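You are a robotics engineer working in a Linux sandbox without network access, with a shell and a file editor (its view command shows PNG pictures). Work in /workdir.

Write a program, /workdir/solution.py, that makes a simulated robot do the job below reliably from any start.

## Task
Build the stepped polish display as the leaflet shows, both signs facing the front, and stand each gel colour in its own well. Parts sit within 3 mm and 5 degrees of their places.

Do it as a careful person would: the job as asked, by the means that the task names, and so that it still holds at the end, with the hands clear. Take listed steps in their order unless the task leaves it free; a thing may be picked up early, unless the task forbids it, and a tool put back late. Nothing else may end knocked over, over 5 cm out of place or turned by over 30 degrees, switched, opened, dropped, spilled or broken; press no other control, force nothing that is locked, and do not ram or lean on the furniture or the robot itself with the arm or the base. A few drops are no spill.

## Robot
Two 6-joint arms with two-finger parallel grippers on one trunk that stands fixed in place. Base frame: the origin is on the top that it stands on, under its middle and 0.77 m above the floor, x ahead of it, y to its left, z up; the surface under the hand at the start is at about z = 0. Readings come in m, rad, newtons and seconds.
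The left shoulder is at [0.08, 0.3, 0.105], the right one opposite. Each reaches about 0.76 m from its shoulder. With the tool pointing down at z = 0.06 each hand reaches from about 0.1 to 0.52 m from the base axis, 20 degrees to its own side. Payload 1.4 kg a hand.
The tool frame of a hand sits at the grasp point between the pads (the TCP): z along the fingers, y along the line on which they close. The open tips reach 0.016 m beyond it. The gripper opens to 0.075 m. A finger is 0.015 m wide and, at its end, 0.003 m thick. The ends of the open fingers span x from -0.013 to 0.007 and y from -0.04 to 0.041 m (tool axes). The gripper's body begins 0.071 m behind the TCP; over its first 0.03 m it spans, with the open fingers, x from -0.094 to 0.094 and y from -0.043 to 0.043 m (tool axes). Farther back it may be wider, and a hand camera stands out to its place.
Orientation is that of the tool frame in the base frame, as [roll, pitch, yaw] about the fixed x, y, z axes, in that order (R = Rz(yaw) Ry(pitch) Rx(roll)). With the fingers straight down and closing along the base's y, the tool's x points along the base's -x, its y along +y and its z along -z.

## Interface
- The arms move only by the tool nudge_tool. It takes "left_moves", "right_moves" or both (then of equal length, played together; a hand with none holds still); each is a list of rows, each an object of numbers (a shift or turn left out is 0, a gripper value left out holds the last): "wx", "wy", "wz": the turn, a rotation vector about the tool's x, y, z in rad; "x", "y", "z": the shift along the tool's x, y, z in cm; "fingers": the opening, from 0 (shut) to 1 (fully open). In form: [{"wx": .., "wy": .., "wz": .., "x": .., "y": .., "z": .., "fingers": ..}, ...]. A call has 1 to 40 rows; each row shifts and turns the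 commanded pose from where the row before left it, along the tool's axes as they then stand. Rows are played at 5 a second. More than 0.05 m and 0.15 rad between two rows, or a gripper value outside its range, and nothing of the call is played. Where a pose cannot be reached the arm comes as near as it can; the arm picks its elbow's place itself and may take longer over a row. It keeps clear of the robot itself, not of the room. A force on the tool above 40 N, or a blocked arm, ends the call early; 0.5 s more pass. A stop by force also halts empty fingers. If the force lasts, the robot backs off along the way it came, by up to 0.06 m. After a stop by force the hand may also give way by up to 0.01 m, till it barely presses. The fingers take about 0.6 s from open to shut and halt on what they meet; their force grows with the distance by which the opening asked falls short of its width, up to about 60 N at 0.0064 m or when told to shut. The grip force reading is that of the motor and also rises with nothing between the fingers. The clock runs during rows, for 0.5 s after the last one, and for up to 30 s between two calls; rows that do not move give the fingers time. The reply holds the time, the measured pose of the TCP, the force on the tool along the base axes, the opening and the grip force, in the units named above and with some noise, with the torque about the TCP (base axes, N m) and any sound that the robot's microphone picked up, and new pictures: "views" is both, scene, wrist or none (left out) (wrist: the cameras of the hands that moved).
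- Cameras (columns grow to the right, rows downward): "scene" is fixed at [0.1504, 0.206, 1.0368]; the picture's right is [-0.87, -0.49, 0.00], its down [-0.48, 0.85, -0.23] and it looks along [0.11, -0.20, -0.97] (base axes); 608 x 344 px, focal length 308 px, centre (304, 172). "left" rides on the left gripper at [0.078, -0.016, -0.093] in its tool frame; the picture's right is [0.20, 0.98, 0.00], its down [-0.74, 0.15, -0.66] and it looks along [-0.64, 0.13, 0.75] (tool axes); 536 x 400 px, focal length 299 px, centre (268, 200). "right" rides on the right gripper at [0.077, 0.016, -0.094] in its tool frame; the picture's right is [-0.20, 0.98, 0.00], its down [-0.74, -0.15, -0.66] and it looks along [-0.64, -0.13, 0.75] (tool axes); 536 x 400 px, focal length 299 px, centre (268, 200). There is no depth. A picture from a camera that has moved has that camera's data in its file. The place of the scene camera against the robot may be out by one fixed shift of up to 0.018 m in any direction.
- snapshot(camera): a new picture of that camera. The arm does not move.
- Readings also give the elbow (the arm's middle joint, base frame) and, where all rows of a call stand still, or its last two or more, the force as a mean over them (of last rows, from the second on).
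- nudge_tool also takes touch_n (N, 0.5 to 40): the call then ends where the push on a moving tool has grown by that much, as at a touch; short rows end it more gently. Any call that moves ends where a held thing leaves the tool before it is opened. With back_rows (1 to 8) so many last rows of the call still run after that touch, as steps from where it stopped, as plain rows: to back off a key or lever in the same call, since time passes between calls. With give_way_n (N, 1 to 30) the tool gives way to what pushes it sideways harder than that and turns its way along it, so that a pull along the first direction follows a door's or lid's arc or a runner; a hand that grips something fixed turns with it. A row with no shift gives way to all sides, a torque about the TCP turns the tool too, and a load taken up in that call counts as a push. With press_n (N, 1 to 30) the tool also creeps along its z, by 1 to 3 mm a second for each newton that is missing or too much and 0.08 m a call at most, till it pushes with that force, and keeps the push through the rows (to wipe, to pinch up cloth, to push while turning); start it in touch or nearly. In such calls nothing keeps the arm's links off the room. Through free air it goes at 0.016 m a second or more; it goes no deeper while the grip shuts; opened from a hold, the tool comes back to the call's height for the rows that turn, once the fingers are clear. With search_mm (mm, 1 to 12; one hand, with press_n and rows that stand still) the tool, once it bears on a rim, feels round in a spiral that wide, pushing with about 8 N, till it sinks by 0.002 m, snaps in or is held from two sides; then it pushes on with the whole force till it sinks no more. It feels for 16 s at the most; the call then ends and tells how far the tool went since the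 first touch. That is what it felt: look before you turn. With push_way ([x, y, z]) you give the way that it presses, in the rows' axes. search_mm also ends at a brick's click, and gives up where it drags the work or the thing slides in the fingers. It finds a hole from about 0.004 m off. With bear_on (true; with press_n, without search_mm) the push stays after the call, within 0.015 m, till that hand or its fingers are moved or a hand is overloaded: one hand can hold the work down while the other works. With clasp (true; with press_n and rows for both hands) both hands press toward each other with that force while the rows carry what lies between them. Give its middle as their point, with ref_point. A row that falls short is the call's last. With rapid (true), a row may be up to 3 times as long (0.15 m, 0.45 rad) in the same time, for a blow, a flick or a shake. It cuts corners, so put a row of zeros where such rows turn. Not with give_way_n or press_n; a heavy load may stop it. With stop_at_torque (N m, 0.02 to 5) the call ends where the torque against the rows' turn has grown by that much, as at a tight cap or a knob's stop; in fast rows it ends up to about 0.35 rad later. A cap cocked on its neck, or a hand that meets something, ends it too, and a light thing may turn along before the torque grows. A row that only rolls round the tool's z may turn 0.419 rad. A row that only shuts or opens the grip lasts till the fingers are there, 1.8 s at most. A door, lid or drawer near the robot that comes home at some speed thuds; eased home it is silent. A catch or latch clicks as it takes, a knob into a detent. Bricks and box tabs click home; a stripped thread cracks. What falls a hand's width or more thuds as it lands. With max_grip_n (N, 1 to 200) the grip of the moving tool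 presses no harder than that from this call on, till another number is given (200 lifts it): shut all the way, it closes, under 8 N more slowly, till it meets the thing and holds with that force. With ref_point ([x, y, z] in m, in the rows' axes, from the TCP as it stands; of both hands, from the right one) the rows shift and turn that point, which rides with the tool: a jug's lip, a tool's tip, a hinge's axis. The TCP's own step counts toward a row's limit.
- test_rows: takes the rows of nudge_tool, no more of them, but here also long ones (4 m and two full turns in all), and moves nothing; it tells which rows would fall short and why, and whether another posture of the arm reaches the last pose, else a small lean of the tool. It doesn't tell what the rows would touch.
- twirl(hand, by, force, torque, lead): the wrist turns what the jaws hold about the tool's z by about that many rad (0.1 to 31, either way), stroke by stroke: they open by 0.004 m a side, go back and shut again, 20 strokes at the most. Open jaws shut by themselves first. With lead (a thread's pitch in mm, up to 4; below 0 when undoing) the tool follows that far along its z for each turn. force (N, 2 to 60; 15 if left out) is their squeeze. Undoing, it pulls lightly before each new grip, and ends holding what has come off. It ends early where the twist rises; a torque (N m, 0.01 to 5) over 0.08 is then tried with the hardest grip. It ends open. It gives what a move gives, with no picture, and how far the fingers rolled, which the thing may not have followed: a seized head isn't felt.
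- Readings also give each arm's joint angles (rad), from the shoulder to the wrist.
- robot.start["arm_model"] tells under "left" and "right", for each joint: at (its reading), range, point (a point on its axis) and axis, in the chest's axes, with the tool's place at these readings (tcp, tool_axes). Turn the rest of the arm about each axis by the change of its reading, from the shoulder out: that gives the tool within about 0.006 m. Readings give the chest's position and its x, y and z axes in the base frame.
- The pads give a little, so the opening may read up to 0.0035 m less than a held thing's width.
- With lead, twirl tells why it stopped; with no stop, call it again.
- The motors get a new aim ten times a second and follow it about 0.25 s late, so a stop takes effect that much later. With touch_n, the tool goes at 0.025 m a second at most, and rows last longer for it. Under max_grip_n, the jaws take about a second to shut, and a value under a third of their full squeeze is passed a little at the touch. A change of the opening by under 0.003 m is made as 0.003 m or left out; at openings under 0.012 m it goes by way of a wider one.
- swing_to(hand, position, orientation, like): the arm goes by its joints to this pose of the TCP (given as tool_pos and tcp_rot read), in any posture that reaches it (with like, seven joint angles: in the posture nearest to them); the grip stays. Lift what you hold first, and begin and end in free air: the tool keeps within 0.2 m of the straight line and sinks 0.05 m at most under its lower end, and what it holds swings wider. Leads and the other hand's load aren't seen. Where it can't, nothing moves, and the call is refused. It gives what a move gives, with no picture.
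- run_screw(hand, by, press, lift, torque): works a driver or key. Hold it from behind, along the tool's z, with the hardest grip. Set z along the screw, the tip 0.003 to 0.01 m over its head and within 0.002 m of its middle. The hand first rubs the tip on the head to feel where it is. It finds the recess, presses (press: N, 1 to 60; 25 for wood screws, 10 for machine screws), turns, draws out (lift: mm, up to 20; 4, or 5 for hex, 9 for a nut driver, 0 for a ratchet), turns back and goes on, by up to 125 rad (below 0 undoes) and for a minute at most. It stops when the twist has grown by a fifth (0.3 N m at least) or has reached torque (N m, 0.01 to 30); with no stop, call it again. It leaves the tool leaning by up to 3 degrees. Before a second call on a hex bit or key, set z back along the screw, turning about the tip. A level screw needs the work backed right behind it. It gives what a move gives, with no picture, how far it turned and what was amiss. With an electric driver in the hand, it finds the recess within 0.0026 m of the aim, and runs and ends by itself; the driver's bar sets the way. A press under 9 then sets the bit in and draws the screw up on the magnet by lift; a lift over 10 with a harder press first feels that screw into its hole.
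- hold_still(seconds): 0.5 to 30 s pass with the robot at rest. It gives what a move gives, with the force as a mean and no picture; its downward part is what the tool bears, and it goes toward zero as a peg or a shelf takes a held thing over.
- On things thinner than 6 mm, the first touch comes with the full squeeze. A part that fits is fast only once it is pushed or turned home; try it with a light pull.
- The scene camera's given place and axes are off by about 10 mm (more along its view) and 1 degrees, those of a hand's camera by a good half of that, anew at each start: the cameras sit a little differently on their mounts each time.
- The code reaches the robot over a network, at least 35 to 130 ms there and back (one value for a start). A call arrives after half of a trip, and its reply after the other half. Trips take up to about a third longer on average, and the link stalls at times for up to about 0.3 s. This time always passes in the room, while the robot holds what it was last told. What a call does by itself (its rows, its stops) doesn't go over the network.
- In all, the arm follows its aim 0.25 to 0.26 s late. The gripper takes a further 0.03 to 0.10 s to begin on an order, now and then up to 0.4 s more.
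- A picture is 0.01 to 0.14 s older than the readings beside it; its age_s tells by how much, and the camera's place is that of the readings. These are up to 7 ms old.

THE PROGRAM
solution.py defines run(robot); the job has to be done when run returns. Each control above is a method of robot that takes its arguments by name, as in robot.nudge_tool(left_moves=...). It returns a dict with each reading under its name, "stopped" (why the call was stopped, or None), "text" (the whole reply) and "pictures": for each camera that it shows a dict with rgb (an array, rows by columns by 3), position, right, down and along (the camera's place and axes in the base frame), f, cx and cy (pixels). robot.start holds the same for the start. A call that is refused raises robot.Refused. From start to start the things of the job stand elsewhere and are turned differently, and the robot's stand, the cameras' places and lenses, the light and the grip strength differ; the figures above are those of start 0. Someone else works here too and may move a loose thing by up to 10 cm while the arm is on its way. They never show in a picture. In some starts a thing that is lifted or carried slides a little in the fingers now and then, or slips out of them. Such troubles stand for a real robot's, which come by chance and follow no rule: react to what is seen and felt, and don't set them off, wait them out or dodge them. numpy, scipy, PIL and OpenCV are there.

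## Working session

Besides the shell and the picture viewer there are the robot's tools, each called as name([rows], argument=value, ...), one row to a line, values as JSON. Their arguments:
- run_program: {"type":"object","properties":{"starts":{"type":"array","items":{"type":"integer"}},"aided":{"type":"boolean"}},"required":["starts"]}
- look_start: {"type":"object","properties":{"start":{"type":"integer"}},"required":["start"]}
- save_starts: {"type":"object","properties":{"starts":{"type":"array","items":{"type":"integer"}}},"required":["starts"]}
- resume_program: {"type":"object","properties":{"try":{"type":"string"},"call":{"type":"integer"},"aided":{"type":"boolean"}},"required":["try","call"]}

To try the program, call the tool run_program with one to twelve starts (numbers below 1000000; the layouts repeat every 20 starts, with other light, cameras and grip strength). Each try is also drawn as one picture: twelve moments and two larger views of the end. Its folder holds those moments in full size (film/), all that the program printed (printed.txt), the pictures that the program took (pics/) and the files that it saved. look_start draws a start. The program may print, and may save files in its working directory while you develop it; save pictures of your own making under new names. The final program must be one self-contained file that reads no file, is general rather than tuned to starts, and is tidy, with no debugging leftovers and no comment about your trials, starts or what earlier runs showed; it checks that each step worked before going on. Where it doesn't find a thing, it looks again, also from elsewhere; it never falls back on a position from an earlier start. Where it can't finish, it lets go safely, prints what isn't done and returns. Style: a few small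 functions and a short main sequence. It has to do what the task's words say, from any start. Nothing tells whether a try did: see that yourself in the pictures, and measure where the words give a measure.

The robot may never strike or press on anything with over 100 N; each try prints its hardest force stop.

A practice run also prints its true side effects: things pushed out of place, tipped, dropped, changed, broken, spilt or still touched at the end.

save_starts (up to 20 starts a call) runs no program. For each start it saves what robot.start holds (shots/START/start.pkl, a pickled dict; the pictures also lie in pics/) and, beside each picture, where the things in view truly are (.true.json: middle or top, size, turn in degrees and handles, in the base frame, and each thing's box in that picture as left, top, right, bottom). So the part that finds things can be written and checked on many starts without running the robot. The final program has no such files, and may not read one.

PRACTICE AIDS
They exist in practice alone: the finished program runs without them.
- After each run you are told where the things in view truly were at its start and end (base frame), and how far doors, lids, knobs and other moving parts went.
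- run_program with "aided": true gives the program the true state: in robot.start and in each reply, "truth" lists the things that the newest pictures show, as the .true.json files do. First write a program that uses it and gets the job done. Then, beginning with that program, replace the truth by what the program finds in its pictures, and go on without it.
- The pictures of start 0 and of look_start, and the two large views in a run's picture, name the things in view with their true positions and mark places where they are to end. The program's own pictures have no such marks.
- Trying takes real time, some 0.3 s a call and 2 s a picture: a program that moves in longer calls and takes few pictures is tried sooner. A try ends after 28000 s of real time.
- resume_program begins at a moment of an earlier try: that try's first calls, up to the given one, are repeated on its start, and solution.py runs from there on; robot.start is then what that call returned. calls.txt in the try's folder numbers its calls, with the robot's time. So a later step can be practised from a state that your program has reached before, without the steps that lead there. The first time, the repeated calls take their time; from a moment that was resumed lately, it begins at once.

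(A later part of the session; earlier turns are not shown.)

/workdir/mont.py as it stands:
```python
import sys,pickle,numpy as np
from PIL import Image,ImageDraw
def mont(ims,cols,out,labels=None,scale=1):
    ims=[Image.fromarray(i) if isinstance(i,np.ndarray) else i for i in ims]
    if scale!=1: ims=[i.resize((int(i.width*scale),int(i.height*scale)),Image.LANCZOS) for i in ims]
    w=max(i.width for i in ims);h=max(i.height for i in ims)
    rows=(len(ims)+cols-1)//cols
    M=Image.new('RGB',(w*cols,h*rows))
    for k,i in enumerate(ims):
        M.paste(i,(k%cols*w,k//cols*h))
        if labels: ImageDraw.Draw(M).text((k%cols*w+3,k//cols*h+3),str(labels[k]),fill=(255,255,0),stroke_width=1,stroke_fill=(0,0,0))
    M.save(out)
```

```bash
cd /workdir; cat src/g_find.py src/h_hand.py
```

```text
# ---------------------------------------------------------------- the kinds of parts, and finding them

@dataclasses.dataclass
class Feel:
    """One step of feeling a part into its seat."""
    end: int  # 1 for the end that is far from the camera, -1 for the near one
    rim: float  # height over the seat at which that end may catch
    advance: float = 0  # how far the part first moves along itself
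    along: float = 1  # how widely it searches along
    across: float = 1  # and across


@dataclasses.dataclass
class Kind:
    shape: Shape
    count: int
    floor: float  # height of its foot while it is loose
    yaws: np.ndarray  # turns to search for
    turns: tuple  # turns that leave it as it was
    grasps: list  # poses of the hand on it, each with a cost
    width: float  # of the closed hand
    opening: float
    half: float  # from its middle to the ends that are felt in
    feels: list
    loose: np.ndarray  # doubt of its pose while loose
    snug: np.ndarray  # and once seated
    play: float = 2  # and of its place along the jaws
    slope: float = 7  # how much higher the near end is held
    shy: float = 0  # how far it keeps to the front on its way down
    trust: float = .6  # the share of its edges that a picture must show

    @property
    def depth(self):
        return self.feels[0].rim


LYING = spread((8, 8, 0), (0, 0, 2.5))
PANELS = Kind(PANEL, 2, floor=4, yaws=np.arange(0, 360, 5.), turns=(0,),
              grasps=[(tool(0, -11, 48, 90, 30), 0), (tool(0, 22, 58, 90, 45), 1.2)],
              width=5.5, opening=22, half=80, slope=8, feels=[Feel(1, 10, -3, .3), Feel(-1, 10, 6.5, 0)],
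              loose=spread((8, 8, .3), (.1, 3, 2.5)), snug=spread(.2, (.1, 1, .15)))
SHELVES = Kind(SHELF, 3, floor=12, yaws=np.arange(0, 180, 4.), turns=(0, 180),
               grasps=[(tool(x, 0, 19, 0, lean), .02 * abs(x) + .01 * lean)
                       for x in (-21, 0, 21, 42, 63) for lean in (0, 12, 24)],
               width=41.5, opening=54, half=95, shy=8, feels=[Feel(1, 16), Feel(-1, 16)],
               loose=LYING, snug=spread((.8, .3, .2), (.3, .1, .15)))
HEADERS = Kind(HEADER, 1, floor=4, yaws=np.arange(0, 180, 3.), turns=(0,),
               grasps=[(tool(0, 0, 46, yaw, lean), .02 * lean) for yaw in (0, 180) for lean in (15, 25, 35)],
               width=3.5, opening=20, half=95, play=.3,
               feels=[Feel(1, 30, -5.5, 0, 1.3), Feel(-1, 30, 0, 0, 1.3), Feel(1, 10, 5.5, 2.5, 0), Feel(-1, 10, 0, 1.5, 0)],
               loose=spread((8, 8, .3), (3, .1, 2.5)), snug=spread((.7, .3, .2), (1.5, .1, .15)))
PRICES = Kind(PRICE, 1, floor=4, yaws=np.arange(0, 180, 6.), turns=(0,),
              grasps=[(tool(0, 0, 36, yaw, lean), .01 * lean) for yaw in (0, 180) for lean in (0, 12, 24)],
              width=3.5, opening=14, half=40, play=1, slope=6, trust=.45, feels=[Feel(1, 10, -4, .3), Feel(-1, 10, 7.5, 0)],
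              loose=spread((8, 8, .3), (3, .1, 2.5)), snug=spread(.3, (1, .3, .4)))
BOTTLES = Kind(BOTTLE, 12, floor=4, yaws=np.zeros(1), turns=range(0, 360, 15),
               grasps=[(tool(0, 0, 60, 0, lean), .1 * abs(lean - 30)) for lean in (0, 28, 35)],
               width=16.5, opening=34, half=14, slope=0, shy=4, feels=[Feel(1, 12)],
               loose=spread((6, 6, .5), 0), snug=spread(.6, (.5, .5, 0)))
SIDE_VIEWS = ((260, 170, 230, 26, -105), (260, 210, 230, 26, -70), (260, 370, 230, 26, -105),
              (200, 450, 230, 26, 105), (270, 330, 230, 26, 80), (230, 300, 215, 18, 0))


def showing(shot, thing, spots):
    """The pixels of those spots of the thing that nothing else hides."""
    points = apply(thing.pose, spots)
    return shot.index(points[shot.in_view(points, skip=thing)])


def lettering(shots, sign):
    """How much lettering the pictures show on the sign's front, less that on its back."""
    total = 0
    for shot in shots:
        eye = apply(inv(sign.pose), shot.camera.pose[:3, 3])
        letters = shot.coloured(is_lettered)[showing(shot, sign, sign.shape.looks[is_lettered])]
        total -= (letters - .2).sum() * eye[1] / norm(eye)
    return total


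def colour_misses(shots, bottle, names):
    """How unlike each of the named colours the bottle looks."""
    spots = grid((-3, 3), (-3, 3), (20, 28, 50, 58, 66))
    pixels = np.vstack([shot.image[showing(shot, bottle, spots)] for shot in shots])
    seen = np.median(pixels, 0) if len(pixels) else np.full(3, 128)
    return [norm(np.log((seen + 15) / np.add(COLOURS[name], 15))) ** 2 for name in names]


def overlaps(thing, other):
    return other.shape.distance(apply(inv(other.pose) @ thing.pose, [thing.shape.cloud.mean(0)])) < 15


def identify(cell, shots, side):
    """Add the loose things that these shots show on one side of the table."""
    known, hands = cell.things, [shot.blockers for shot in shots]
    for kind in (PANELS, SHELVES, BOTTLES, HEADERS, PRICES):
        wanted = kind.count - sum(thing.shape is kind.shape for thing in cell.things)
        step = 4 if kind is BOTTLES else 6
        places = grid(np.arange(130, 520, step), side * np.arange(60, 660, step), [kind.floor])
        for thing in search(shots, kind.shape, places, kind.yaws, kind.loose, 3, wanted and wanted + 5):
            if wanted and thing.merit > .42 and not any(overlaps(thing, other) for other in cell.things):
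                cell.loose.append(thing)
                wanted -= 1
        for shot, hand in zip(shots, hands):
            shot.blockers = hand + cell.things
    new = cell.without(*known)
    for thing in new:
        if is_lettered in thing.shape.looks and lettering(shots, thing) < 0:
            thing.local = thing.local @ at(yaw=180)
    bottles = [thing for thing in new if thing.shape is BOTTLE]
    names = [name for name in COLOURS if all(thing.colour != name for thing in known)]
    misses = np.reshape([colour_misses(shots, bottle, names) for bottle in bottles], (len(bottles), len(names)))
    for i, j in zip(*linear_sum_assignment(misses)):
        bottles[i].colour = names[j]
    LOG('found', *['\n   %s %s %.2f' % (NAME(t), P(t.pose), t.merit) for t in new], shots=shots[:3], things=new)


def take_stock(cell, arm, shift=0):
    """Look over this arm's side of the table from several places, and note afresh what is there."""
    park(cell, cell.other(arm))
    shots = []
    for x, y, z, lean, roll in SIDE_VIEWS:
        place = at(x - abs(shift) / 2, arm.side * (y + shift), z)
        view = tool(*place[:3, 3], arm.bearing(place), lean) @ at(yaw=arm.side * roll)
        if rate(arm, [view], 75, cell.things) < -2:
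            go(cell, arm, view, 75)
            shots.append(arm.still(arm.picture()))
    cell.loose = [thing for thing in cell.loose if thing.parent or thing.pose[1, 3] * arm.side < 0]
    identify(cell, shots, arm.side)


def find(cell, kind, colour):
    """The loose parts of this kind; looks again and from elsewhere if none is known."""
    for shift, arm in itertools.product((0, -45, 45), cell.arms[::-1]):
        parts = [thing for thing in cell.loose if thing.shape is kind.shape and thing.colour == colour]
        if parts:
            return parts
        take_stock(cell, arm, shift)
    raise Failed("it was not found")


def read_sign(cell, kind, sign):
    """Look at a sign's face, to learn where its ends are and which side is lettered."""
    views = [level(sign.pose) @ at(yaw=side + turn) @ tool(0, -back, z, 90, lean)
             for turn in (0, -30, 30) for side in (0, 180) for back, z, lean in ((35, 100, 25), (90, 65, 35))]
    shot = view_from(cell, views, 75)
    sign.doubt = np.maximum(sign.doubt, kind.loose)
    hone([shot], sign, 24, 5)
    LOG('read', P(sign.pose), sign.support, sign.seen, lettering([shot], sign), shots=[shot], things=[sign])
    if sign.support < kind.trust:
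        raise Failed("it is not where it was")
    if lettering([shot], sign) < 0:
        sign.local = sign.local @ at(yaw=180)
    sign.doubt = spread((kind.play, 2, .3), (1.5, .1, 1))


# ---------------------------------------------------------------- taking and placing

def reach_for(cell, arm, thing, grasp, opening, trust=.6):
    """Bring the open hand down to the grasp, looking twice on the way."""
    go(cell, arm, up(50) @ thing.pose @ grasp, opening)
    for reach, rise in ((15, 20), (4, 11)):
        shot = cell.shot(arm)
        hone([shot], thing, reach)
        LOG('reach', P(thing.pose), thing.support, thing.seen, shots=[shot], things=[thing])
        if thing.support < trust:
            raise Failed("it is not where it was")
        arm.settle(up(rise) @ thing.pose @ grasp, .8, 1 + 2 * (rise < 20))
    arm.slide(thing.pose @ grasp, 4)


def take(arm, thing, grasp, width, opening, play=2):
    """Close the hand; the thing then rides in the jaws, where it can only slide and pivot between the pads."""
    arm.grip(0)
    slip = offset(thing.pose @ grasp, arm.pose)
    LOG('take', arm.width, slip / spread(1, 1))
    if abs(arm.width - width) > 3.2:
        arm.grip(opening)
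        raise Failed("the fingers missed it")
    upright = inv(grasp) @ level(grasp)
    jaws = Body(moved(np.eye(4), -slip * [1, 0, 1, 0, 1, 0]) @ upright, spread((play, .12, 2), (.15, 2, .15)), parent=arm)
    thing.local, thing.doubt, thing.parent, thing.home = inv(grasp @ upright), np.zeros(6), jaws, None
    arm.load, arm.grasped = thing, (arm.pose, arm.width, opening)


def let_go(arm, opening, doubt):
    arm.relax()
    arm.load.attach(None, doubt)
    arm.load = None
    arm.grip(opening)


def holding(arm, T):
    """The tool pose that brings the held thing to T."""
    return T @ inv(arm.load.pose) @ arm.pose


def displaced(seat, tip, far, near):
    """The pose that leaves a part's ends, at plus and minus tip, this far from their places."""
    return seat @ pose(np.add(far, near) / 2, rot(np.cross(tip, np.subtract(far, near)) / (2 * tip @ tip)))


def astray(part, seat, point):
    """How far this point of the part is from its place, in the seat's axes."""
    return apply(inv(seat) @ part.pose, point) - point


def peck(arm, seat, end, rim, spots, poses):
    """Lower one end of the held part at spot after spot until it sinks past the rim."""
    bias = np.zeros(2)
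    for spot in spots:
        lifted, pressed = (arm.aim(holding(arm, poses(np.r_[spot + bias, rim + z]))) for z in (2.5, -4))
        arm.play(arm.line(arm.command, lifted, 4) + [lifted] + arm.line(lifted, pressed, 2.3))
        miss = astray(arm.load, seat, end)
        LOG('    peck', miss - [0, 0, rim], spot, arm.force)
        if not -1.3 < miss[2] - rim < 3:
            return miss[2] < rim
        bias = np.clip(bias + .5 * (spot - miss[:2]), -2, 2)
    return False


def push_home(arm, seat, tip):
    """Press the held part down where it stands, harder and with more of a wiggle until it is home."""
    for extra, wiggle, gap in ((2, 0, 1.2), (4, 0, 1.6), (6, 1.5, 2), (8, 2.5, 2.5)):
        ends = [astray(arm.load, seat, end) * [1, 1, 0] - [0, 0, extra] for end in (tip, -tip)]
        goal = arm.aim(holding(arm, displaced(seat, tip, *ends)))
        round_it = [pose(point) @ goal for point in circle(0, wiggle, 0, 8) if wiggle]
        arm.play(arm.line(arm.command, goal, 3) + round_it + [goal])
        LOG('  push', astray(arm.load, seat, tip), astray(arm.load, seat, -tip), arm.force)
        if max(astray(arm.load, seat, end)[2] for end in (tip, -tip)) < gap:
            return True
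    return False


def line_up(cell, arm, kind, seat, tip):
    """Bring the held part just over its seat, by sight."""
    part, slope = arm.load, np.array([0, 0, kind.slope])
    front = -(inv(seat()) @ cell.base.pose)[:3, 1] * kind.shy
    for height, shyness in ((7, .3), (3, .05)):
        shot = cell.shot(arm)
        if height == 7:
            hone([shot], part, 8)
            align(shot, cell.base, cell.display)
        fit([shot], cell.display + [part])
        LOG('align', offset(seat(), part.pose) / spread(1, 1), [round(t.support, 2) for t in cell.display + [part]], shots=[shot], things=cell.display + [part])
        hover = kind.feels[0].advance * tip / kind.half + shyness * front + [0, 0, kind.depth + height]
        arm.settle(holding(arm, displaced(seat(), tip, hover, hover + slope)), .6, 2)


def insert(cell, arm, kind, seat, scatter):
    """Line the held part up, feel its far end in, then its near end, and push it home."""
    facing = (inv(arm.load.pose) @ arm.pose)[:3, 0] * [-1, -1, 0]
    facing = facing / norm(facing)
    tip, (x, y), turns = kind.half * facing, facing[:2], np.arange(20)
    line_up(cell, arm, kind, seat, tip)
    seat, far = seat(), np.zeros(3)
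    spiral = scatter * turns[:, None] ** .5 * np.c_[np.cos(2.4 * turns), np.sin(2.4 * turns)]
    for feel in kind.feels:
        def poses(spot):
            if feel.end > 0:
                return displaced(seat, tip, spot, spot + [0, 0, kind.slope])
            return displaced(seat, tip, np.r_[far[:2], feel.rim - 6] + facing * (facing @ (spot - far)), spot)

        spots = far[:2] + (spiral * [feel.along, feel.across] + [feel.advance, 0]) @ [[x, y], [-y, x]]
        if not peck(arm, seat, feel.end * tip, feel.rim, spots, poses):
            return False
        far = astray(arm.load, seat, tip)
    return push_home(arm, seat, tip)


def align(shot, base, mates):
    """Shift the display to where this shot shows it."""
    snap([shot], base, mates, grid(span(8, 1), span(8, 1), [0]), 2)


def approaches(arm, kind, T, grasp, rise, obstacles, least=2):
    """An option for each way round in which the hand can come down on a part at T."""
    for turn in kind.turns:
        poses = [up(z) @ T @ at(yaw=turn) @ grasp for z in (rise, rise / 2, 0)]
        twist = abs(wrap(heading(poses[0]) + 180 - arm.bearing(poses[0])))
        yield rate(arm, poses, kind.opening, obstacles, least) + (twist / 120) ** 2, arm, poses, at(yaw=turn)


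def plan_grasp(cell, kind, parts, seat):
    """The handiest of these parts, with an arm and a grasp that also suit the seat."""
    for arm in sorted(cell.arms, key=lambda arm: -arm.side * parts[0].pose[1, 3]):
        options = []
        for grasp, cost in kind.grasps:
            cost += min(way[0] for way in approaches(arm, kind, seat, grasp, kind.depth + 20, cell.without(*parts)))
            options += [(cost + own, arm, poses, (arm, part, turn, grasp)) for part in parts if cost < np.inf
                        for own, _, poses, turn in approaches(arm, kind, part.pose, grasp, 50, cell.without(part))]
        plan = choose(cell, options)
        if plan:
            return plan


def pick_up(cell, kind, arm, part, turn, grasp):
    part.local = part.local @ turn
    reach_for(cell, arm, part, grasp, kind.opening, kind.trust)
    take(arm, part, grasp, kind.width, kind.opening, kind.play)
    cell.vacated.append((kind.shape, level(part.pose)))
    arm.slide(up(16) @ arm.pose, 4)
    arm.slide(up(24) @ arm.pose)
    shot = cell.shot(arm)
    hone([shot], part, 8)
    LOG('held', part.support, part.seen, offset(part.pose, arm.pose @ inv(grasp)) / spread(1, 1), shots=[shot], things=[part])
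    LOG('colour', part.colour, sorted(zip(np.round(colour_misses([shot], part, COLOURS), 2), COLOURS))[:3]) if part.colour else 0
    return arm


def set_down(cell, arm, kind, spot):
    """Stand the held part on a free spot."""
    part = arm.load
    go(cell, arm, holding(arm, up(30) @ spot))
    arm.settle(holding(arm, up(10) @ spot), 1, 2)
    arm.slide(holding(arm, up(-1) @ spot), 3)
    let_go(arm, kind.opening, kind.loose)
    part.local = at(*part.pose[:2, 3], spot[2, 3], heading(part.pose))
    arm.slide(up(40) @ arm.pose, 8)


def fetch(cell, kind, parts, seat):
    """Pick up one of these parts for the seat, moving it first if it lies awkwardly; gives the arm."""
    part = parts[0]
    if isinstance(kind.shape, Sign):
        read_sign(cell, kind, part)
    plan = plan_grasp(cell, kind, parts, seat)
    spots = [spot for shape, spot in cell.vacated if shape is kind.shape and kind in (SHELVES, BOTTLES)]
    spots += [cell.base.pose @ at(x, -138) for x in (65, 0, -65) if kind is BOTTLES]
    for spot in sorted(spots, key=lambda spot: -norm(spot[:2, 3] - [80, -300]) if kind is BOTTLES else spot[0, 3]):
        if plan:
            break
        if min(clearances(part.shape.cloud, [up(13) @ spot], cell.without(part))) > 12:
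            move = plan_grasp(cell, kind, [part], spot)
            if move:
                set_down(cell, pick_up(cell, kind, *move), kind, spot @ move[2])
                plan = plan_grasp(cell, kind, [part], seat)
    if not plan:
        raise Failed("no grasp fits")
    return pick_up(cell, kind, *plan)


def place(cell, arm, kind, seat):
    """Put the held part in its seat and let go."""
    part = arm.load
    turn = choose(cell, approaches(arm, kind, seat(), inv(part.pose) @ arm.pose, kind.depth + 20, cell.without(part), -1))
    if turn is None:
        raise Failed("its place is out of reach")
    above = pose(cell.base.pose[:3, :3] @ [0, -kind.shy, kind.depth + 20])
    go(cell, arm, holding(arm, above @ seat() @ turn))
    for scatter in (.42, .6, .8):
        if insert(cell, arm, kind, lambda: seat() @ turn, scatter):
            let_go(arm, kind.opening, kind.loose)
            part.local = seat()
            arm.slide(up(kind.depth + 20) @ arm.pose, 8)
            return
        arm.slide(up(kind.depth + 10 - astray(part, seat(), np.zeros(3))[2]) @ arm.pose, 4)
        arm.slide(holding(arm, above @ seat() @ turn), 4)
    raise Failed("it did not go in")
```

```bash
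cd /workdir; cat src/i_base.py src/j_job.py dbg.py
```

```text
# ---------------------------------------------------------------- the base

SURVEY = ((205, 125, 165, 48, 12), (190, 140, 125, 45, 26), (220, 70, 130, 5, 5),
          (171, 45, 150, 81, 19), (290, 125, 125, 105, 0), (270, 70, 150, 155, -32))
OVERVIEW = ((205, 125, 215, 48, 16), (200, 60, 215, 10, 18), (280, 170, 215, 80, 18))


def survey(cell):
    """Look at the middle of the table with both hands; gives the base and the free lane it lies in."""
    arms, views = cell.arms, []
    for arm in arms:
        park(cell, arm)
    for arm in arms:
        for view in SURVEY:
            arm.travel(mirrored(arm, *view))
            views.append((arm, arm.picture()))
        park(cell, arm)
        calibrate_camera(arm, [picture for owner, picture in views if owner is arm])
    resting = [arm.reading for arm in arms]
    base = calibrate(views)
    lane = None if base is None else free_lane(views, base[1, 3])
    for arm, reading in zip(arms, resting):
        arm.locate(reading)
    if base is None:
        raise Failed("the base was not found")
    for arm in arms:
        arm.doubt = spread(1.5, .35)
    cell.base, cell.lane = Body(base, LYING, BASE), lane


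def locate_base(cell):
    """Look for the base, with all that stands on it, from above."""
    base, mates = cell.base, cell.display
    for view, arm in itertools.product(OVERVIEW, [arm for arm in cell.arms if not arm.load]):
        park(cell, cell.other(arm))
        go(cell, arm, mirrored(arm, *view), 75)
        shot, was = cell.shot(arm), base.local
        for guess in [was] + [level(thing.pose) for thing in find_base(shot, LYING)[:3]]:
            base.local = guess
            align(shot, base, mates)
            fit([shot], mates)
            LOG('locate', P(base.pose), base.support, base.seen, shots=[shot], things=mates)
            if base.support > .8 and base.seen > 150:
                return
        base.local = was
    raise Failed("the base was not found")


def free_lane(views, middle):
    """The right and left limits of the bare wood between the trays."""
    across, wood = np.arange(-300, 300, 2.), []
    points = grid(across, np.arange(220, 400, 6), [4])[:, [1, 0, 2]]
    for arm, picture in views:
        shot = arm.recall(picture)
        r, g, b = shot.image[shot.index(points)].T
        wood.append(np.where(shot.in_view(points), np.where((r > 1.15 * b) & (g > b), 1, -1), 0))
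    taken = across[(np.sum(wood, 0).reshape(len(across), -1) < 0).mean(1) > .3]
    return max([-300, *taken[taken < middle - 80]]), min([300, *taken[taken > middle + 80]])


def rim_grasps():
    """One finger in a long slot and one outside the base."""
    for side, y, facing, lean in itertools.product((-1, 1), (8, -45, 60), (90, -90), (0, 15)):
        yield tool(side * 109.25, y, 25, facing, lean), .02 * lean + .004 * abs(y - 8)


def plan_stroke(cell, start, goal, pivot):
    """The arm, grasp and way that bring the base nearest to its goal in one go."""
    turn = wrap(heading(goal) - heading(start))
    turns = [turn + 90 * k for k in sorted(range(-4, 5), key=lambda k: abs(wrap(90 * k))) if abs(turn + 90 * k) < 215]
    for turn in turns:
        way, options = [start, up(55) @ start], []
        if abs(turn) > 12:
            way += [at(*pivot, 55, heading(start) + share * turn) for share in np.linspace(0, 1, 7)]
        way += [at(*goal[:2, 3], height, heading(start) + turn) for height in (55, 0)]
        for arm, (grasp, cost) in itertools.product(cell.arms, rim_grasps()):
            poses = [T @ grasp for T in way[1:2] + way]
            options.append((cost + rate(arm, poses, 26, cell.loose), arm, poses, (arm, grasp, way)))
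        plan = choose(cell, options)
        if plan:
            return plan
    raise Failed("the base cannot be reached")


def turn_base(cell):
    """Set the base down between the trays with its front to the robot."""
    base, lane = cell.base, cell.lane
    goal = at(255, np.clip(np.clip(np.mean(lane), -40, 30), lane[0] + 130, lane[1] - 130), 0, -90)
    pivot = 255, max(lane[0] + 166, np.mean(lane))
    for _ in range(5):
        if norm(offset(base.pose, goal) / spread(10, 4)) < 1:
            base.doubt = spread((2, 2, 0), (0, 0, .7))
            return
        arm, grasp, way = plan_stroke(cell, base.pose, goal, pivot)
        reach_for(cell, arm, base, grasp, 25.5)
        take(arm, base, grasp, 21.5, 25.5)
        for start, end in zip(way[:-2], way[1:-1]):
            count = int(norm(offset(start, end) / spread(25, 16))) + 1
            for k in range(1, count + 1):
                arm.slide(moved(start, offset(start, end) * k / count) @ grasp)
                arm.learn(1)
        arm.lead = np.zeros(6)
        arm.slide(way[-1] @ grasp, 5)
        let_go(arm, 25.5, LYING)
        base.local = at(*base.pose[:2, 3], 0, heading(base.pose))
        arm.slide(up(50) @ arm.pose, 10)
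        if hone([cell.shot(arm)], base, 12) < .7:
            raise Failed("the base is not where it was put")
    raise Failed("the base did not come to its place")


# ---------------------------------------------------------------- the job

ROWS = "front shelf", "middle shelf", "back shelf"
SIDES = "left side panel", "right side panel"
LEAFLET = (  # stage by stage, each part's name, kind, place on the base, and the parts that carry it
    [(name, PANELS, at(x, 8, 6), ()) for name, x in zip(SIDES, (-95, 95))],
    [(name, SHELVES, at(0, y + 8, z + 6), SIDES) for name, (y, z) in zip(ROWS, STEPS)],
    [("header sign", HEADERS, at(0, 77, 141), SIDES), ("price sign", PRICES, at(0, -87, 6), ())],
    [(name, BOTTLES, at(x, STEPS[row][0] + 8, STEPS[row][1] + 10), (ROWS[row],))
     for name, (row, x) in zip(COLOURS, itertools.product((2, 1, 0), WELLS))])
FRONT_VIEWS = tool(0, -20, 205, 90, 35), tool(-75, -75, 150, 50, 25), tool(75, -75, 150, 130, 25)


def seat_of(cell, kind, home, carriers):
    """A place on the base, shifted with the parts that carry it."""
    shifts = []
    for part in (cell.built[name] for name in carriers):
        point = apply(inv(part.home), home[:3, 3] + [0, 0, kind.depth])
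        point[0] *= part.shape is SHELF
        shifts.append(apply(part.local, point) - apply(part.home, point))
    return cell.base.pose @ pose(np.mean(shifts or [np.zeros(3)], 0)) @ home


def view_display(cell, view):
    """A shot from this place over the base, with the display fitted to it."""
    shot = view_from(cell, [cell.base.pose @ at(y=-back) @ view for back in (0, 20, 40)], 20)
    align(shot, cell.base, cell.display)
    fit([shot], cell.display)
    LOG('view', [round(t.support, 2) for t in cell.display], shots=[shot], things=cell.display)
    return shot


def sits(cell, shot, name, kind):
    """Whether the shot shows this part in its place."""
    part = cell.built[name]
    if part.support < kind.trust and part.seen > 30:
        hone([shot], part, 3, 2, cell.display)
    middle = part.shape.corners.mean(0)
    misfit = norm(apply(part.local, middle) - apply(part.home, middle))
    LOG('  sits', name, part.support, part.seen, misfit, lettering([shot], part) if is_lettered in part.shape.looks else '', sorted(zip(np.round(colour_misses([shot], part, COLOURS), 2), COLOURS))[:2] if part.colour else '')
    return part.support > kind.trust and part.seen > 30 and misfit < 2.6


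def confirm(cell, steps, *shots):
    """See that these parts are in their places; one that no view shows there counts as loose again."""
    for shot in itertools.chain(shots, (view_display(cell, view) for view in FRONT_VIEWS)):
        steps = [step for step in steps if not sits(cell, shot, *step[:2])]
        if not steps:
            return
    for name, *_ in steps:
        cell.loose.append(cell.built.pop(name))
        cell.loose[-1].attach(None, spread(6, 3))
    raise Failed(f"the {name} does not sit in its place")


def build(cell, name, kind, home, carriers):
    """Fetch a part, put it in its place, and see that it stays there."""
    seat = functools.partial(seat_of, cell, kind, home, carriers)
    LOG('=====', name)
    arm = next((arm for arm in cell.arms if arm.load), None)
    arm = arm or fetch(cell, kind, find(cell, kind, name if kind is BOTTLES else None), seat())
    part = arm.load
    place(cell, arm, kind, seat)
    part.attach(cell.base, kind.snug, home)
    cell.loose.remove(part)
    cell.built[name] = part
    shot = cell.shot(arm)
    fit([shot], cell.display)
    LOG('free', shots=[shot], things=cell.display)
    confirm(cell, [(name, kind)], shot)


def complete(cell, stage):
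    for step in stage:
        if step[0] not in cell.built:
            build(cell, *step)
    confirm(cell, stage)


def withdraw(cell, arm):
    """Lift the hand out of where it was working, and note if its load is gone."""
    if arm.load and arm.width < arm.grasped[1] - 2:
        cell.loose = [thing for thing in cell.loose if thing is not arm.load]
        arm.load.attach(None, LYING)
        arm.load = None
        arm.grip(arm.grasped[2])
    for rise in (20, 20):
        if rate(arm, [up(rise) @ arm.pose], arm.width, []) < np.inf:
            arm.slide(up(rise) @ arm.pose, 6)
    park(cell, arm)


def recover(cell):
    """After a mishap, get the hands clear and look at everything afresh."""
    for arm in cell.arms:
        withdraw(cell, arm)
    if cell.base:
        if cell.base.parent is None:
            locate_base(cell)
        for arm in cell.arms[::-1]:
            if not arm.load:
                take_stock(cell, arm)


def persist(cell, action, *arguments):
    """Do a step, and try again while it goes wrong no more than three times without progress."""
    setbacks = []
    while True:
        try:
            if setbacks:
                recover(cell)
            return action(cell, *arguments)
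        except Failed as trouble:
            LOG('FAILED', action.__name__, trouble)
            setbacks.append(len(cell.built))
            if setbacks.count(setbacks[-1]) > 3:
                raise


def put_back(cell, arm):
    """Return the hand's load to where it was taken from."""
    place, _, opening = arm.grasped
    go(cell, arm, up(40) @ place)
    arm.settle(up(16) @ place, .6, 3)
    arm.slide(place, 3)
    let_go(arm, opening, LYING)


def finish(cell):
    """Leave both hands empty and clear of the work."""
    for arm in cell.arms:
        with contextlib.suppress(Failed, arm.robot.Refused):
            if arm.load:
                withdraw(cell, arm)
            if arm.load:
                put_back(cell, arm)
            withdraw(cell, arm)


def run(robot):
    cell = Cell(robot)
    try:
        persist(cell, survey)
        for arm in cell.arms[::-1]:
            persist(cell, take_stock, arm)
        persist(cell, turn_base)
        for stage in LEAFLET:
            persist(cell, complete, stage)
        print("The display is finished.")
    except (Failed, robot.Refused) as trouble:
        missing = [name for stage in LEAFLET for name, *_ in stage if name not in cell.built]
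        print(f"Stopped, because {trouble}. Not done:", ", ".join(missing) or "the last check")
    finish(cell)

import pickle,os,json,glob
np.set_printoptions(precision=2,suppress=True,linewidth=200,legacy='1.25')
def P(T): return '(%.1f %.1f %.1f y%.1f t%.1f)'%(*T[:3,3],heading(T),tilt(T))
_n=[0]
def _overlay(shot,things,s=1.5):
    im=cv2.resize(shot.rgb.astype(np.uint8),None,fx=s,fy=s,interpolation=cv2.INTER_CUBIC).copy()
    for t in things:
        r=shot.edges(t)
        if not len(r):continue
        px,n=shot.trace(t.pose,r);m=shot.match(t.pose,r,2);ok=(m[2]>.1)&(abs(((m[0]-px)*n).sum(1))<.9)
        for u,o in zip(px,ok): cv2.circle(im,tuple(int(v) for v in np.round(((u+.5)*s-.5)*16)),10,(0,255,0) if o else (255,0,0),-1,cv2.LINE_AA,4)
    return im
def LOG(*a,shots=(),things=()):
    tag=''
    if shots:
        _n[0]+=1;tag='#%d'%_n[0]
        cv2.imwrite('o%03d.jpg'%_n[0],np.hstack([_overlay(s,things) for s in shots])[...,::-1],[cv2.IMWRITE_JPEG_QUALITY,92])
    with open('log.txt','a') as f: print(tag,*[round(x,2) if isinstance(x,float) else x for x in a],file=f)
def truths(robot_start_no):
    d={(t['name'],tuple(t['centre'])):t for f in glob.glob(f'/workdir/shots/{robot_start_no%20}/pics/*.true.json') for t in json.load(open(f))['things']}
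    return [(t['name'],at(1000*t['centre'][0],1000*t['centre'][1],1000*t['foot_top_z'][0],t['yaw'])) for t in d.values()]
def which(base):
    return min(range(20),key=lambda s:norm(offset(dict(truths(s))['display base'],base)/spread(1,1)))
PECKS=[];CHOSE={}
def NAME(t): return t.colour or [n for n in ('PANEL','SHELF','HEADER','PRICE','BOTTLE','BASE') if globals()[n] is t.shape][0]
```

```bash
cd /workdir; grep -v '^   [a-zA-Z]* (' runs/031_start1/log.txt | cut -c1-150 | sed -n '1,140p'
```

```text
 calibration [0.59 1.28 1.44 1.03 0.83 0.85 1.18 0.65 1.59]
#1 found 
#2 found 
 chose left -2.32 (364.2 -32.0 25.0 y90.0 t165.0)
#3 reach (221.8 -36.3 0.0 y84.5 t0.0) 1.0 234
#4 reach (222.6 -36.8 0.0 y84.5 t0.0) 0.96 212
 take 21.4 [-0.32 -0.08 -0.22 -0.02 -0.2   0.11]
 chose right -2.32 (263.0 69.2 25.0 y180.0 t165.0)
#5 reach (256.0 -31.6 0.0 y-0.0 t0.0) 0.92 277
#6 reach (255.9 -31.7 0.0 y-0.0 t0.0) 0.96 230
 take 21.4 [ 0.67 -0.19  0.61  0.05  0.39  0.12]
 ===== left side panel
 chose right -5.44 (208.0 -479.7 52.0 y-164.8 t150.0)
#7 reach (220.4 -477.6 4.0 y-74.7 t0.1) 0.86 259
#8 reach (221.0 -477.6 4.0 y-74.7 t0.1) 0.88 249
 take 5.4 [-0.2  -0.24  0.53 -0.03  0.05 -0.07]
#9 held 0.8 143 [-0.1  -0.17 -0.35 -0.16  0.07  0.06]
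 chose right -2.74 (250.8 56.0 53.7 y-179.9 t150.2)
#10 align [ 1.5  -3.18 26.29 -1.1  -0.65  0.29] [1.0, 0.97]
#11 align [ 0.12 -5.72 19.69 -3.33 -0.37  0.17] [1.0, 0.95]
     peck [ 0.26 -2.66 -4.74] [ 0. -3.] [-0.2  1.   0.5]
     peck [-0.36  1.41 -3.99] [0.25 3.84] [ 0.3  0.6 -0.4]
   push [-0.64  0.89  1.02] [-0.9   0.89  1.06] [-1.2  2.5  2.1]
#12 free
   sits left side panel 0.33 252 1.15  
 chose right -2.77 (234.8 -37.8 205.0 y179.6 t145.0)
#13 view [1.0, 0.22]
   sits left side panel 0.25 231 1.57  
 chose left -3.0 (182.4 34.6 150.0 y139.7 t155.0)
#14 view [0.89, 0.34]
   sits left side panel 0.84 377 3.73  
 chose right -3.0 (178.9 -115.5 150.0 y-139.9 t155.0)
#15 view [0.99, 0.95]
   sits left side panel 0.95 245 3.5  
 FAILED complete the left side panel does not sit in its place
#16 locate (252.9 -39.8 0.0 y-90.0 t0.0) 0.97 500
#17 found 
#18 found 
 ===== left side panel
 chose right -5.39 (222.0 -530.3 52.0 y-164.0 t149.9)
#19 reach (233.0 -526.7 4.1 y-74.9 t0.2) 0.79 259
#20 reach (233.9 -526.2 4.1 y-74.7 t0.2) 0.92 250
 take 5.4 [ 0.42  0.18  0.94 -0.13 -0.02  0.2 ]
#21 held 0.9 144 [-0.28 -0.04 -0.8   0.01  0.24 -0.07]
 chose right -2.73 (249.9 55.3 53.2 y179.8 t150.0)
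#22 align [ 5.58 -4.73 25.21 -0.73 -1.52  0.2 ] [0.67, 0.79]
#23 align [ 4.96 -5.86 21.85 -3.1  -1.28  0.21] [0.85, 0.84]
     peck [ 4.28 -3.92  0.35] [-0.01 -3.  ] [-1.1 -1.6  5.4]
     peck [ 3.4  -3.85  0.5 ] [-0.3  -3.09] [-1.9 -3.4  5. ]
     peck [ 3.91 -3.    0.42] [ 0.58 -2.99] [-2.  -1.7  5.3]
     peck [ 3.51 -2.69  0.29] [-0.59 -2.87] [-2.3 -2.3  6. ]
     peck [ 3.35 -2.47  0.21] [ 0.13 -3.25] [-1.4 -1.7  5.9]
     peck [ 3.7  -1.91  0.36] [ 0.49 -2.76] [-1.6 -0.7  6.3]
     peck [ 3.19 -2.24  0.61] [-1.   -3.08] [-0.7 -2.1  4.8]
     peck [ 3.71 -1.62  0.16] [ 0.97 -3.16] [-1.6 -1.4  6. ]
     peck [ 2.71 -2.2   0.25] [-0.42 -2.66] [-1.  -2.1  3.8]
     peck [ 2.37 -2.42  0.23] [-0.49 -3.35] [-1.1 -2.7  3.7]
     peck [ 2.84 -1.72  0.23] [ 1.19 -2.84] [-0.8 -1.6  4.5]
     peck [ 2.34 -2.06  0.08] [-1.34 -2.87] [-0.6 -1.3  3. ]
     peck [ 2.52 -1.74  0.08] [ 0.72 -3.38] [-1.5 -0.9  6.5]
     peck [ 3.04 -1.13  0.32] [ 0.32 -2.56] [-0.7 -1.5  4.1]
     peck [ 2.28 -2.15  0.12] [-1.3  -3.27] [-1.9 -3.   4.9]
     peck [ 2.89 -1.03  0.29] [ 1.6  -3.07] [-1.3 -1.7  5.2]
     peck [ 2.79 -1.16  0.25] [-1.09 -2.61] [-1.4 -2.4  5.3]
     peck [ 2.87 -0.74  0.25] [-0.08 -3.52] [-1.7 -1.6  5.9]
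     peck [ 2.98 -0.43  0.1 ] [ 1.25 -2.63] [-1.2 -1.1  3.8]
     peck [ 2.61 -1.01 -0.47] [-1.84 -3.02] [-2.7 -3.2  4.6]
#24 align [ 6.36 -0.55 13.79 -1.02 -0.61  0.41] [0.81, 0.88]
#25 align [ 5.47 -2.56 15.91 -2.92 -0.57  0.23] [0.82, 0.92]
     peck [ 2.8  -3.03  0.34] [-0.01 -3.  ] [-0.2 -3.2  2.2]
     peck [-0.74 -2.59  0.86] [-0.42 -3.13] [ 1.2 -0.3  2.2]
     peck [-0.63 -2.5   0.76] [ 0.83 -2.98] [ 0.2 -1.9  3.4]
     peck [-0.73 -2.51  0.65] [-0.84 -2.81] [-0.4 -1.7  3.1]
     peck [-0.89 -2.56  0.57] [ 0.19 -3.36] [ 0.3 -1.5  3.5]
     peck [-0.92 -1.93  0.2 ] [ 0.71 -2.66] [-1.5 -1.2  6.8]
     peck [-0.93 -2.04  0.4 ] [-1.43 -3.11] [ 0.5 -1.5  4.4]
     peck [-0.85 -1.55  0.12] [ 1.39 -3.23] [ 0.5 -0.6  4. ]
     peck [-0.93 -1.43  0.27] [-0.59 -2.52] [-0.4 -1.1  1.6]
     peck [-0.87 -1.44  0.44] [-0.7 -3.5] [ 0.6 -1.9  2.3]
     peck [-0.76 -1.12  0.36] [ 1.71 -2.77] [ 0.3 -0.8  3.5]
     peck [-1.12 -1.54  0.37] [-1.91 -2.81] [ 0.3 -2.   3.1]
     peck [-0.88 -1.3   0.25] [ 1.03 -3.54] [ 0.  -0.4  4. ]
     peck [-0.7  -1.2   0.23] [ 0.45 -2.37] [-0.8 -1.1  3.2]
     peck [-1.19 -1.53  0.33] [-1.85 -3.38] [-0.8 -0.6  2.8]
     peck [-0.89 -1.19  0.39] [ 2.29 -3.1 ] [-0.4  0.2  3.8]
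     peck [-1.16 -1.47  0.49] [-1.56 -2.44] [ 0.8 -1.2  2.7]
     peck [-1.15 -1.28  0.46] [-0.12 -3.74] [ 0.5 -1.2  2.8]
     peck [-0.99 -1.19  0.31] [ 1.78 -2.47] [-0.2 -0.9  3.4]
     peck [-1.23 -1.58  0.3 ] [-2.63 -3.03] [ 0.1 -2.4  2.9]
#26 align [ 4.43 -1.22 20.91 -0.04  0.25 -0.02] [0.86, 0.93]
#27 align [ 4.34 -2.1  20.63 -2.4  -0.06 -0.32] [0.85, 0.91]
     peck [ 1.72 -2.34  0.88] [-0.01 -3.  ] [-0.5 -2.9  3.6]
     peck [-1.94 -3.3   1.23] [-0.55 -3.18] [-0.8 -2.   3.9]
     peck [-1.8  -2.94  1.42] [ 1.12 -2.97] [ 0.2 -2.2  2.3]
     peck [-1.92 -2.95  1.38] [-1.11 -2.74] [-0.8 -2.2  2.8]
     peck [-1.91 -2.74  1.19] [ 0.27 -3.47] [-0.4 -0.7  4.5]
     peck [-1.88 -2.55  1.14] [ 0.95 -2.55] [-0.8 -2.   3.8]
     peck [-1.98 -2.81  1.17] [-1.9  -3.15] [-0.1 -2.8  3.7]
     peck [-1.97 -2.14  1.26] [ 1.87 -3.3 ] [-0.7 -1.4  4.3]
     peck [-2.17 -2.48  1.22] [-0.78 -2.36] [-0.8 -2.4  4. ]
     peck [-2.16 -2.48  1.12] [-0.93 -3.66] [-0.4 -1.4  3.5]
     peck [-2.06 -2.28  1.28] [ 2.28 -2.68] [-0.7 -0.7  4.1]
     peck [-2.23 -2.62  1.11] [-2.54 -2.75] [ 0.  -2.1  4.4]
     peck [-2.04 -2.03  0.88] [ 1.38 -3.72] [-0.6 -0.2  4.9]
     peck [-2.03 -1.63  1.06] [ 0.61 -2.16] [-0.6 -1.4  3.5]
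     peck [-2.57 -2.45  1.07] [-2.46 -3.51] [-1.5 -2.5  1.8]
     peck [-2.26 -1.6   1.09] [ 3.06 -3.13] [-1.4 -0.8  4.2]
     peck [-2.49 -2.22  0.94] [-2.07 -2.26] [ 0.  -2.   2.4]
     peck [-2.5  -1.92  0.93] [-0.15 -3.99] [ 0.3 -0.9  5.6]
     peck [-1.24  0.01  0.85] [ 2.39 -2.28] [-1.  -1.2  5.6]
     peck [-2.74 -2.03  1.2 ] [-3.49 -3.04] [ 0.3 -1.6  3.2]
 FAILED complete it did not go in
#28 locate (253.3 -18.6 0.0 y-90.1 t0.0) 0.83 612
#29 found 
 ===== left side panel
 chose right -2.72 (249.8 76.6 53.5 y179.6 t151.0)
#30 align [ 9.69 -2.81 23.37 -1.29 -0.8  -0.15] [0.85, 0.97]
#31 align [ 5.81 -3.15 18.55 -3.42 -0.67  0.08] [0.88, 0.88]
     peck [ 4.83 -3.08  0.33] [-0.01 -3.  ] [0.  0.9 4.5]
     peck [ 5.09 -3.48  0.09] [-0.3  -3.09] [-0.3 -1.6  3.8]
     peck [ 5.28 -3.37 -0.23] [ 0.58 -2.99] [-0.4 -0.8  4.1]
     peck [ 5.06 -3.38  0.01] [-0.59 -2.86] [-1.1 -1.7  2.8]
     peck [ 5.17 -3.28 -0.1 ] [ 0.13 -3.25] [-1.1 -1.2  4.1]
     peck [ 4.81 -3.22 -0.36] [ 0.49 -2.76] [ 0.  -0.7  3.9]
     peck [ 4.74 -3.4  -0.04] [-1.01 -3.08] [-0.4 -2.   3. ]
     peck [ 4.7  -2.77  0.17] [ 0.97 -3.16] [-0.3 -1.2  4.7]
     peck [ 4.33 -2.98  0.04] [-0.42 -2.66] [ 0.  -1.8  2.4]
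     peck [ 4.39 -3.1   0.01] [-0.5  -3.35] [-0.3 -1.6  2.7]
     peck [ 4.34 -2.83 -0.13] [ 1.19 -2.84] [ 0.3 -1.7  4.3]
     peck [ 4.34 -3.03 -0.28] [-1.34 -2.87] [-0.7 -1.   4.2]
     peck [ 4.   -2.89 -0.22] [ 0.71 -3.38] [ 0.  -1.1  5. ]
     peck [ 4.11 -2.89 -0.21] [ 0.31 -2.56] [-0.5 -2.6  2.9]
     peck [ 3.93 -3.   -0.35] [-1.3  -3.27] [-0.8 -2.1  5.2]
     peck [ 4.13 -2.49 -0.43] [ 1.6  -3.07] [-1.3 -0.6  4.3]
     peck [ 3.74 -2.72 -0.36] [-1.1  -2.61] [-0.3 -0.5  4.6]
     peck [ 3.85 -2.57 -0.25] [-0.09 -3.52] [-1.2 -1.   3.9]
     peck [ 3.24 -2.28  0.11] [ 1.24 -2.63] [ 0.  -0.2  4.6]
     peck [ 3.42 -2.49 -0.42] [-1.84 -3.02] [-0.6 -1.8  4. ]
#32 align [ 6.29 -1.49 18.86 -0.38 -1.79  0.13] [0.76, 0.84]
#33 align [ 5.12 -3.28 18.44 -2.61 -1.49  0.05] [0.85, 0.88]
```

```bash
cd /workdir; for s in 2 3 4; do echo == $s; grep -E 'FAILED|TROUBLE|TEST| go ' runs/031_start$s/log.txt | cut -c1-170; done
```

```text
== 2
 go right (228.9 -420.9 80.5 y178.9 t151.5) (251.7 128.0 82.7 y179.4 t149.7) -0.77 [15. 20.]
 go right (283.1 -61.7 91.6 y179.5 t134.6) (230.0 -300.0 200.0 y-170.0 t158.0) -1.75 [ 7. 20.]
 FAILED complete it is not where it was
 TEST right hand would fall short: row 7 (row 7: the arm would meet the robot's body; short by 0.005 m and 0.0 rad; no clear posture reaches the last pose from here; it d
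== 3
 go right (253.8 73.9 84.0 y-179.3 t149.8) (297.8 -468.1 102.0 y-173.1 t150.0) -0.17 [ 8. 16.]
== 4
 FAILED complete it did not go in
 FAILED complete it did not go in
```

```bash
cd /workdir; python3 mo.py 031_start1 11 12 13 14 15 16; ls runs/031_start1 | head -30; head -c 1500 runs/031_start1/calls.txt; cat mo.py; cat dev.py
```

```text
calls.txt
film
film.png
log.txt
o001.jpg
o002.jpg
o003.jpg
o004.jpg
o005.jpg
o006.jpg
o007.jpg
o008.jpg
o009.jpg
o010.jpg
o011.jpg
o012.jpg
o013.jpg
o014.jpg
o015.jpg
o016.jpg
o017.jpg
o018.jpg
o019.jpg
o020.jpg
o021.jpg
o022.jpg
o023.jpg
o024.jpg
o025.jpg
o026.jpg
1 2.4 s nudge_tool
2 4.8 s nudge_tool
3 7.2 s nudge_tool
4 7.2 s snapshot
5 7.3 s snapshot
6 8.5 s nudge_tool
7 8.6 s snapshot
8 8.6 s snapshot
9 11.2 s nudge_tool
10 11.3 s snapshot
11 15.3 s nudge_tool
12 15.4 s snapshot
13 15.4 s snapshot
14 17.4 s nudge_tool
15 17.5 s snapshot
16 17.6 s snapshot
17 20.8 s nudge_tool
18 20.8 s snapshot
19 20.9 s snapshot
20 27.8 s nudge_tool
21 30.9 s nudge_tool
22 30.9 s snapshot
23 31.0 s snapshot
24 32.2 s nudge_tool
25 32.2 s snapshot
26 32.3 s snapshot
27 34.9 s nudge_tool
28 35.0 s snapshot
29 39.0 s nudge_tool
30 39.1 s snapshot
31 39.1 s snapshot
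32 41.1 s nudge_tool
33 41.2 s snapshot
34 41.3 s snapshot
35 44.6 s nudge_tool
36 44.6 s snapshot
37 44.7 s snapshot
38 51.6 s nudge_tool
39 86.0 s nudge_tool
40 86.1 s snapshot
41 86.2 s snapshot
42 88.2 s nudge_tool
43 88.3 s snapshot
44 88.4 s snapshot
45 92.4 s nudge_tool
46 92.5 s snapshot
47 92.5 s snapshot
48 100.9 s nudge_tool
49 100.9 s snapshot
50 101.0 s snapshot
51 103.0 s nudge_tool
52 103.1 s snapshot
53 103.2 s snapshot
54 130.4 s nudge_tool
55 134.6 s nudge_tool
56 134.7 s snapshot
57 134.8 s snapshot
58 136.8 s nudge_tool
59 136.9 s snapshot
60 136.9 s snapshot
61 141.0 s nudge_tool
62 141.0 s snapshot
63 141.1 s snapshot
64 149.5 s nudge_tool
65 149.5 s snapshot
66 149.6 s snapshot
67 151.6 s nudge_tool
68 151.7 s snapshot
69 151.8 s snapshot
70 161.6 s test_rows
71 165.2 s nudge_tool
72 165.3 s snapshot
73 166.9 s nudge_tool
74 167.0 s snapshot
75 167.1 s snapshot
76 16import sys,cv2,numpy as np
run=sys.argv[1];ims=[cv2.imread(f'runs/{run}/o{int(k):03d}.jpg') for k in sys.argv[2:]]
ims=[cv2.putText(im,k,(8,28),0,1,(0,255,255),2) for im,k in zip(ims,sys.argv[2:])]
cols=2 if len(ims)<=4 else 3
if len(ims)>4: ims=[cv2.resize(i,None,fx=.667,fy=.667,interpolation=cv2.INTER_AREA) for i in ims]
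while len(ims)%cols: ims.append(0*ims[0])
cv2.imwrite('v/m.png',np.vstack([np.hstack(ims[i:i+cols]) for i in range(0,len(ims),cols)]))
import glob,pickle,time,json,sys
for f in sorted(glob.glob('/workdir/src/*.py')): exec(compile(open(f).read(),f,'exec'))
from mont import mont
np.set_printoptions(precision=2,suppress=True,linewidth=200)
def overlay(shot,things,s=1.5,gamma=1):
    im=cv2.resize((255*(shot.rgb/255)**gamma).astype(np.uint8),None,fx=s,fy=s,interpolation=cv2.INTER_CUBIC).copy()
    for t in things:
        r=shot.edges(t)
        if not len(r):continue
        px,n=shot.trace(t.pose,r);m=shot.match(t.pose,r,2);ok=(m[2]>.1)&(abs(((m[0]-px)*n).sum(1))<.9)
        for u,o in zip(px,ok): cv2.circle(im,tuple(np.round(((u+.5)*s-.5)*16).astype(int)),10,(0,255,0) if o else (255,0,0),-1,cv2.LINE_AA,4)
    return im

class R: pass
def truth(st):
    d={'things':list({(t['name'],tuple(t['centre'])):t for f in glob.glob(f'/workdir/shots/{st%20}/pics/*.true.json') for t in json.load(open(f))['things']}.values())}
    return [(t['name'],at(1000*t['centre'][0],1000*t['centre'][1],1000*t['foot_top_z'][0],t['yaw'])) for t in d['things']]
def P(T): return '(%.1f %.1f %.1f y%.1f t%.1f)'%(*T[:3,3],heading(T),tilt(T))
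def load_cal(run,st,sel=None):
    import os
    start,log=pickle.load(open(f'/workdir/runs/{run:03d}_start{st}/log.pkl','rb'))
    r=R();r.start=start;arms=[Arm(r,n) for n in ('left','right')];f=f'/workdir/runs/{run:03d}_start{st}/cal.pkl'
    if not os.path.exists(f):
        sel=sel or [0,1,3,8,12,14]
        for a in arms: calibrate_camera(a,[log[a.name][k] for k in sel])
        base,who=calibrate([(a,log[a.name][k]) for a in arms for k in sel])
        pickle.dump((base,[(a.errors,a.camera.local) for a in arms]),open(f,'wb'))
    base,c=pickle.load(open(f,'rb'))
    for a,(e,cam) in zip(arms,c): a.adopt(e);a.camera.local=cam
    return arms,log,base
def LOG(*a,**k): pass
def NAME(t): return t.colour or [n for n in ('PANEL','SHELF','HEADER','PRICE','BOTTLE','BASE') if globals()[n] is t.shape][0]
def pics_of(run):
    out=[]
    for f in sorted(glob.glob(f'/workdir/runs/{run}/pics/*.png'),key=lambda f:int(f.split('/')[-1].split('_')[0])):
        d=json.load(open(f[:-4]+'.json'));d['rgb']=cv2.imread(f)[...,::-1].copy();d['file']=f;out.append(d)
    return out
def pic_for(run,pics,k):
    o=cv2.resize(cv2.imread(f'/workdir/runs/{run}/o{k:03d}.jpg')[...,::-1],(67,50),interpolation=cv2.INTER_AREA).astype(float)
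    for p in pics:
        if 'small' not in p: p['small']=cv2.resize(p['rgb'],(67,50),interpolation=cv2.INTER_AREA).astype(float)
    return min(pics,key=lambda p:abs(p['small']-o).mean())
```

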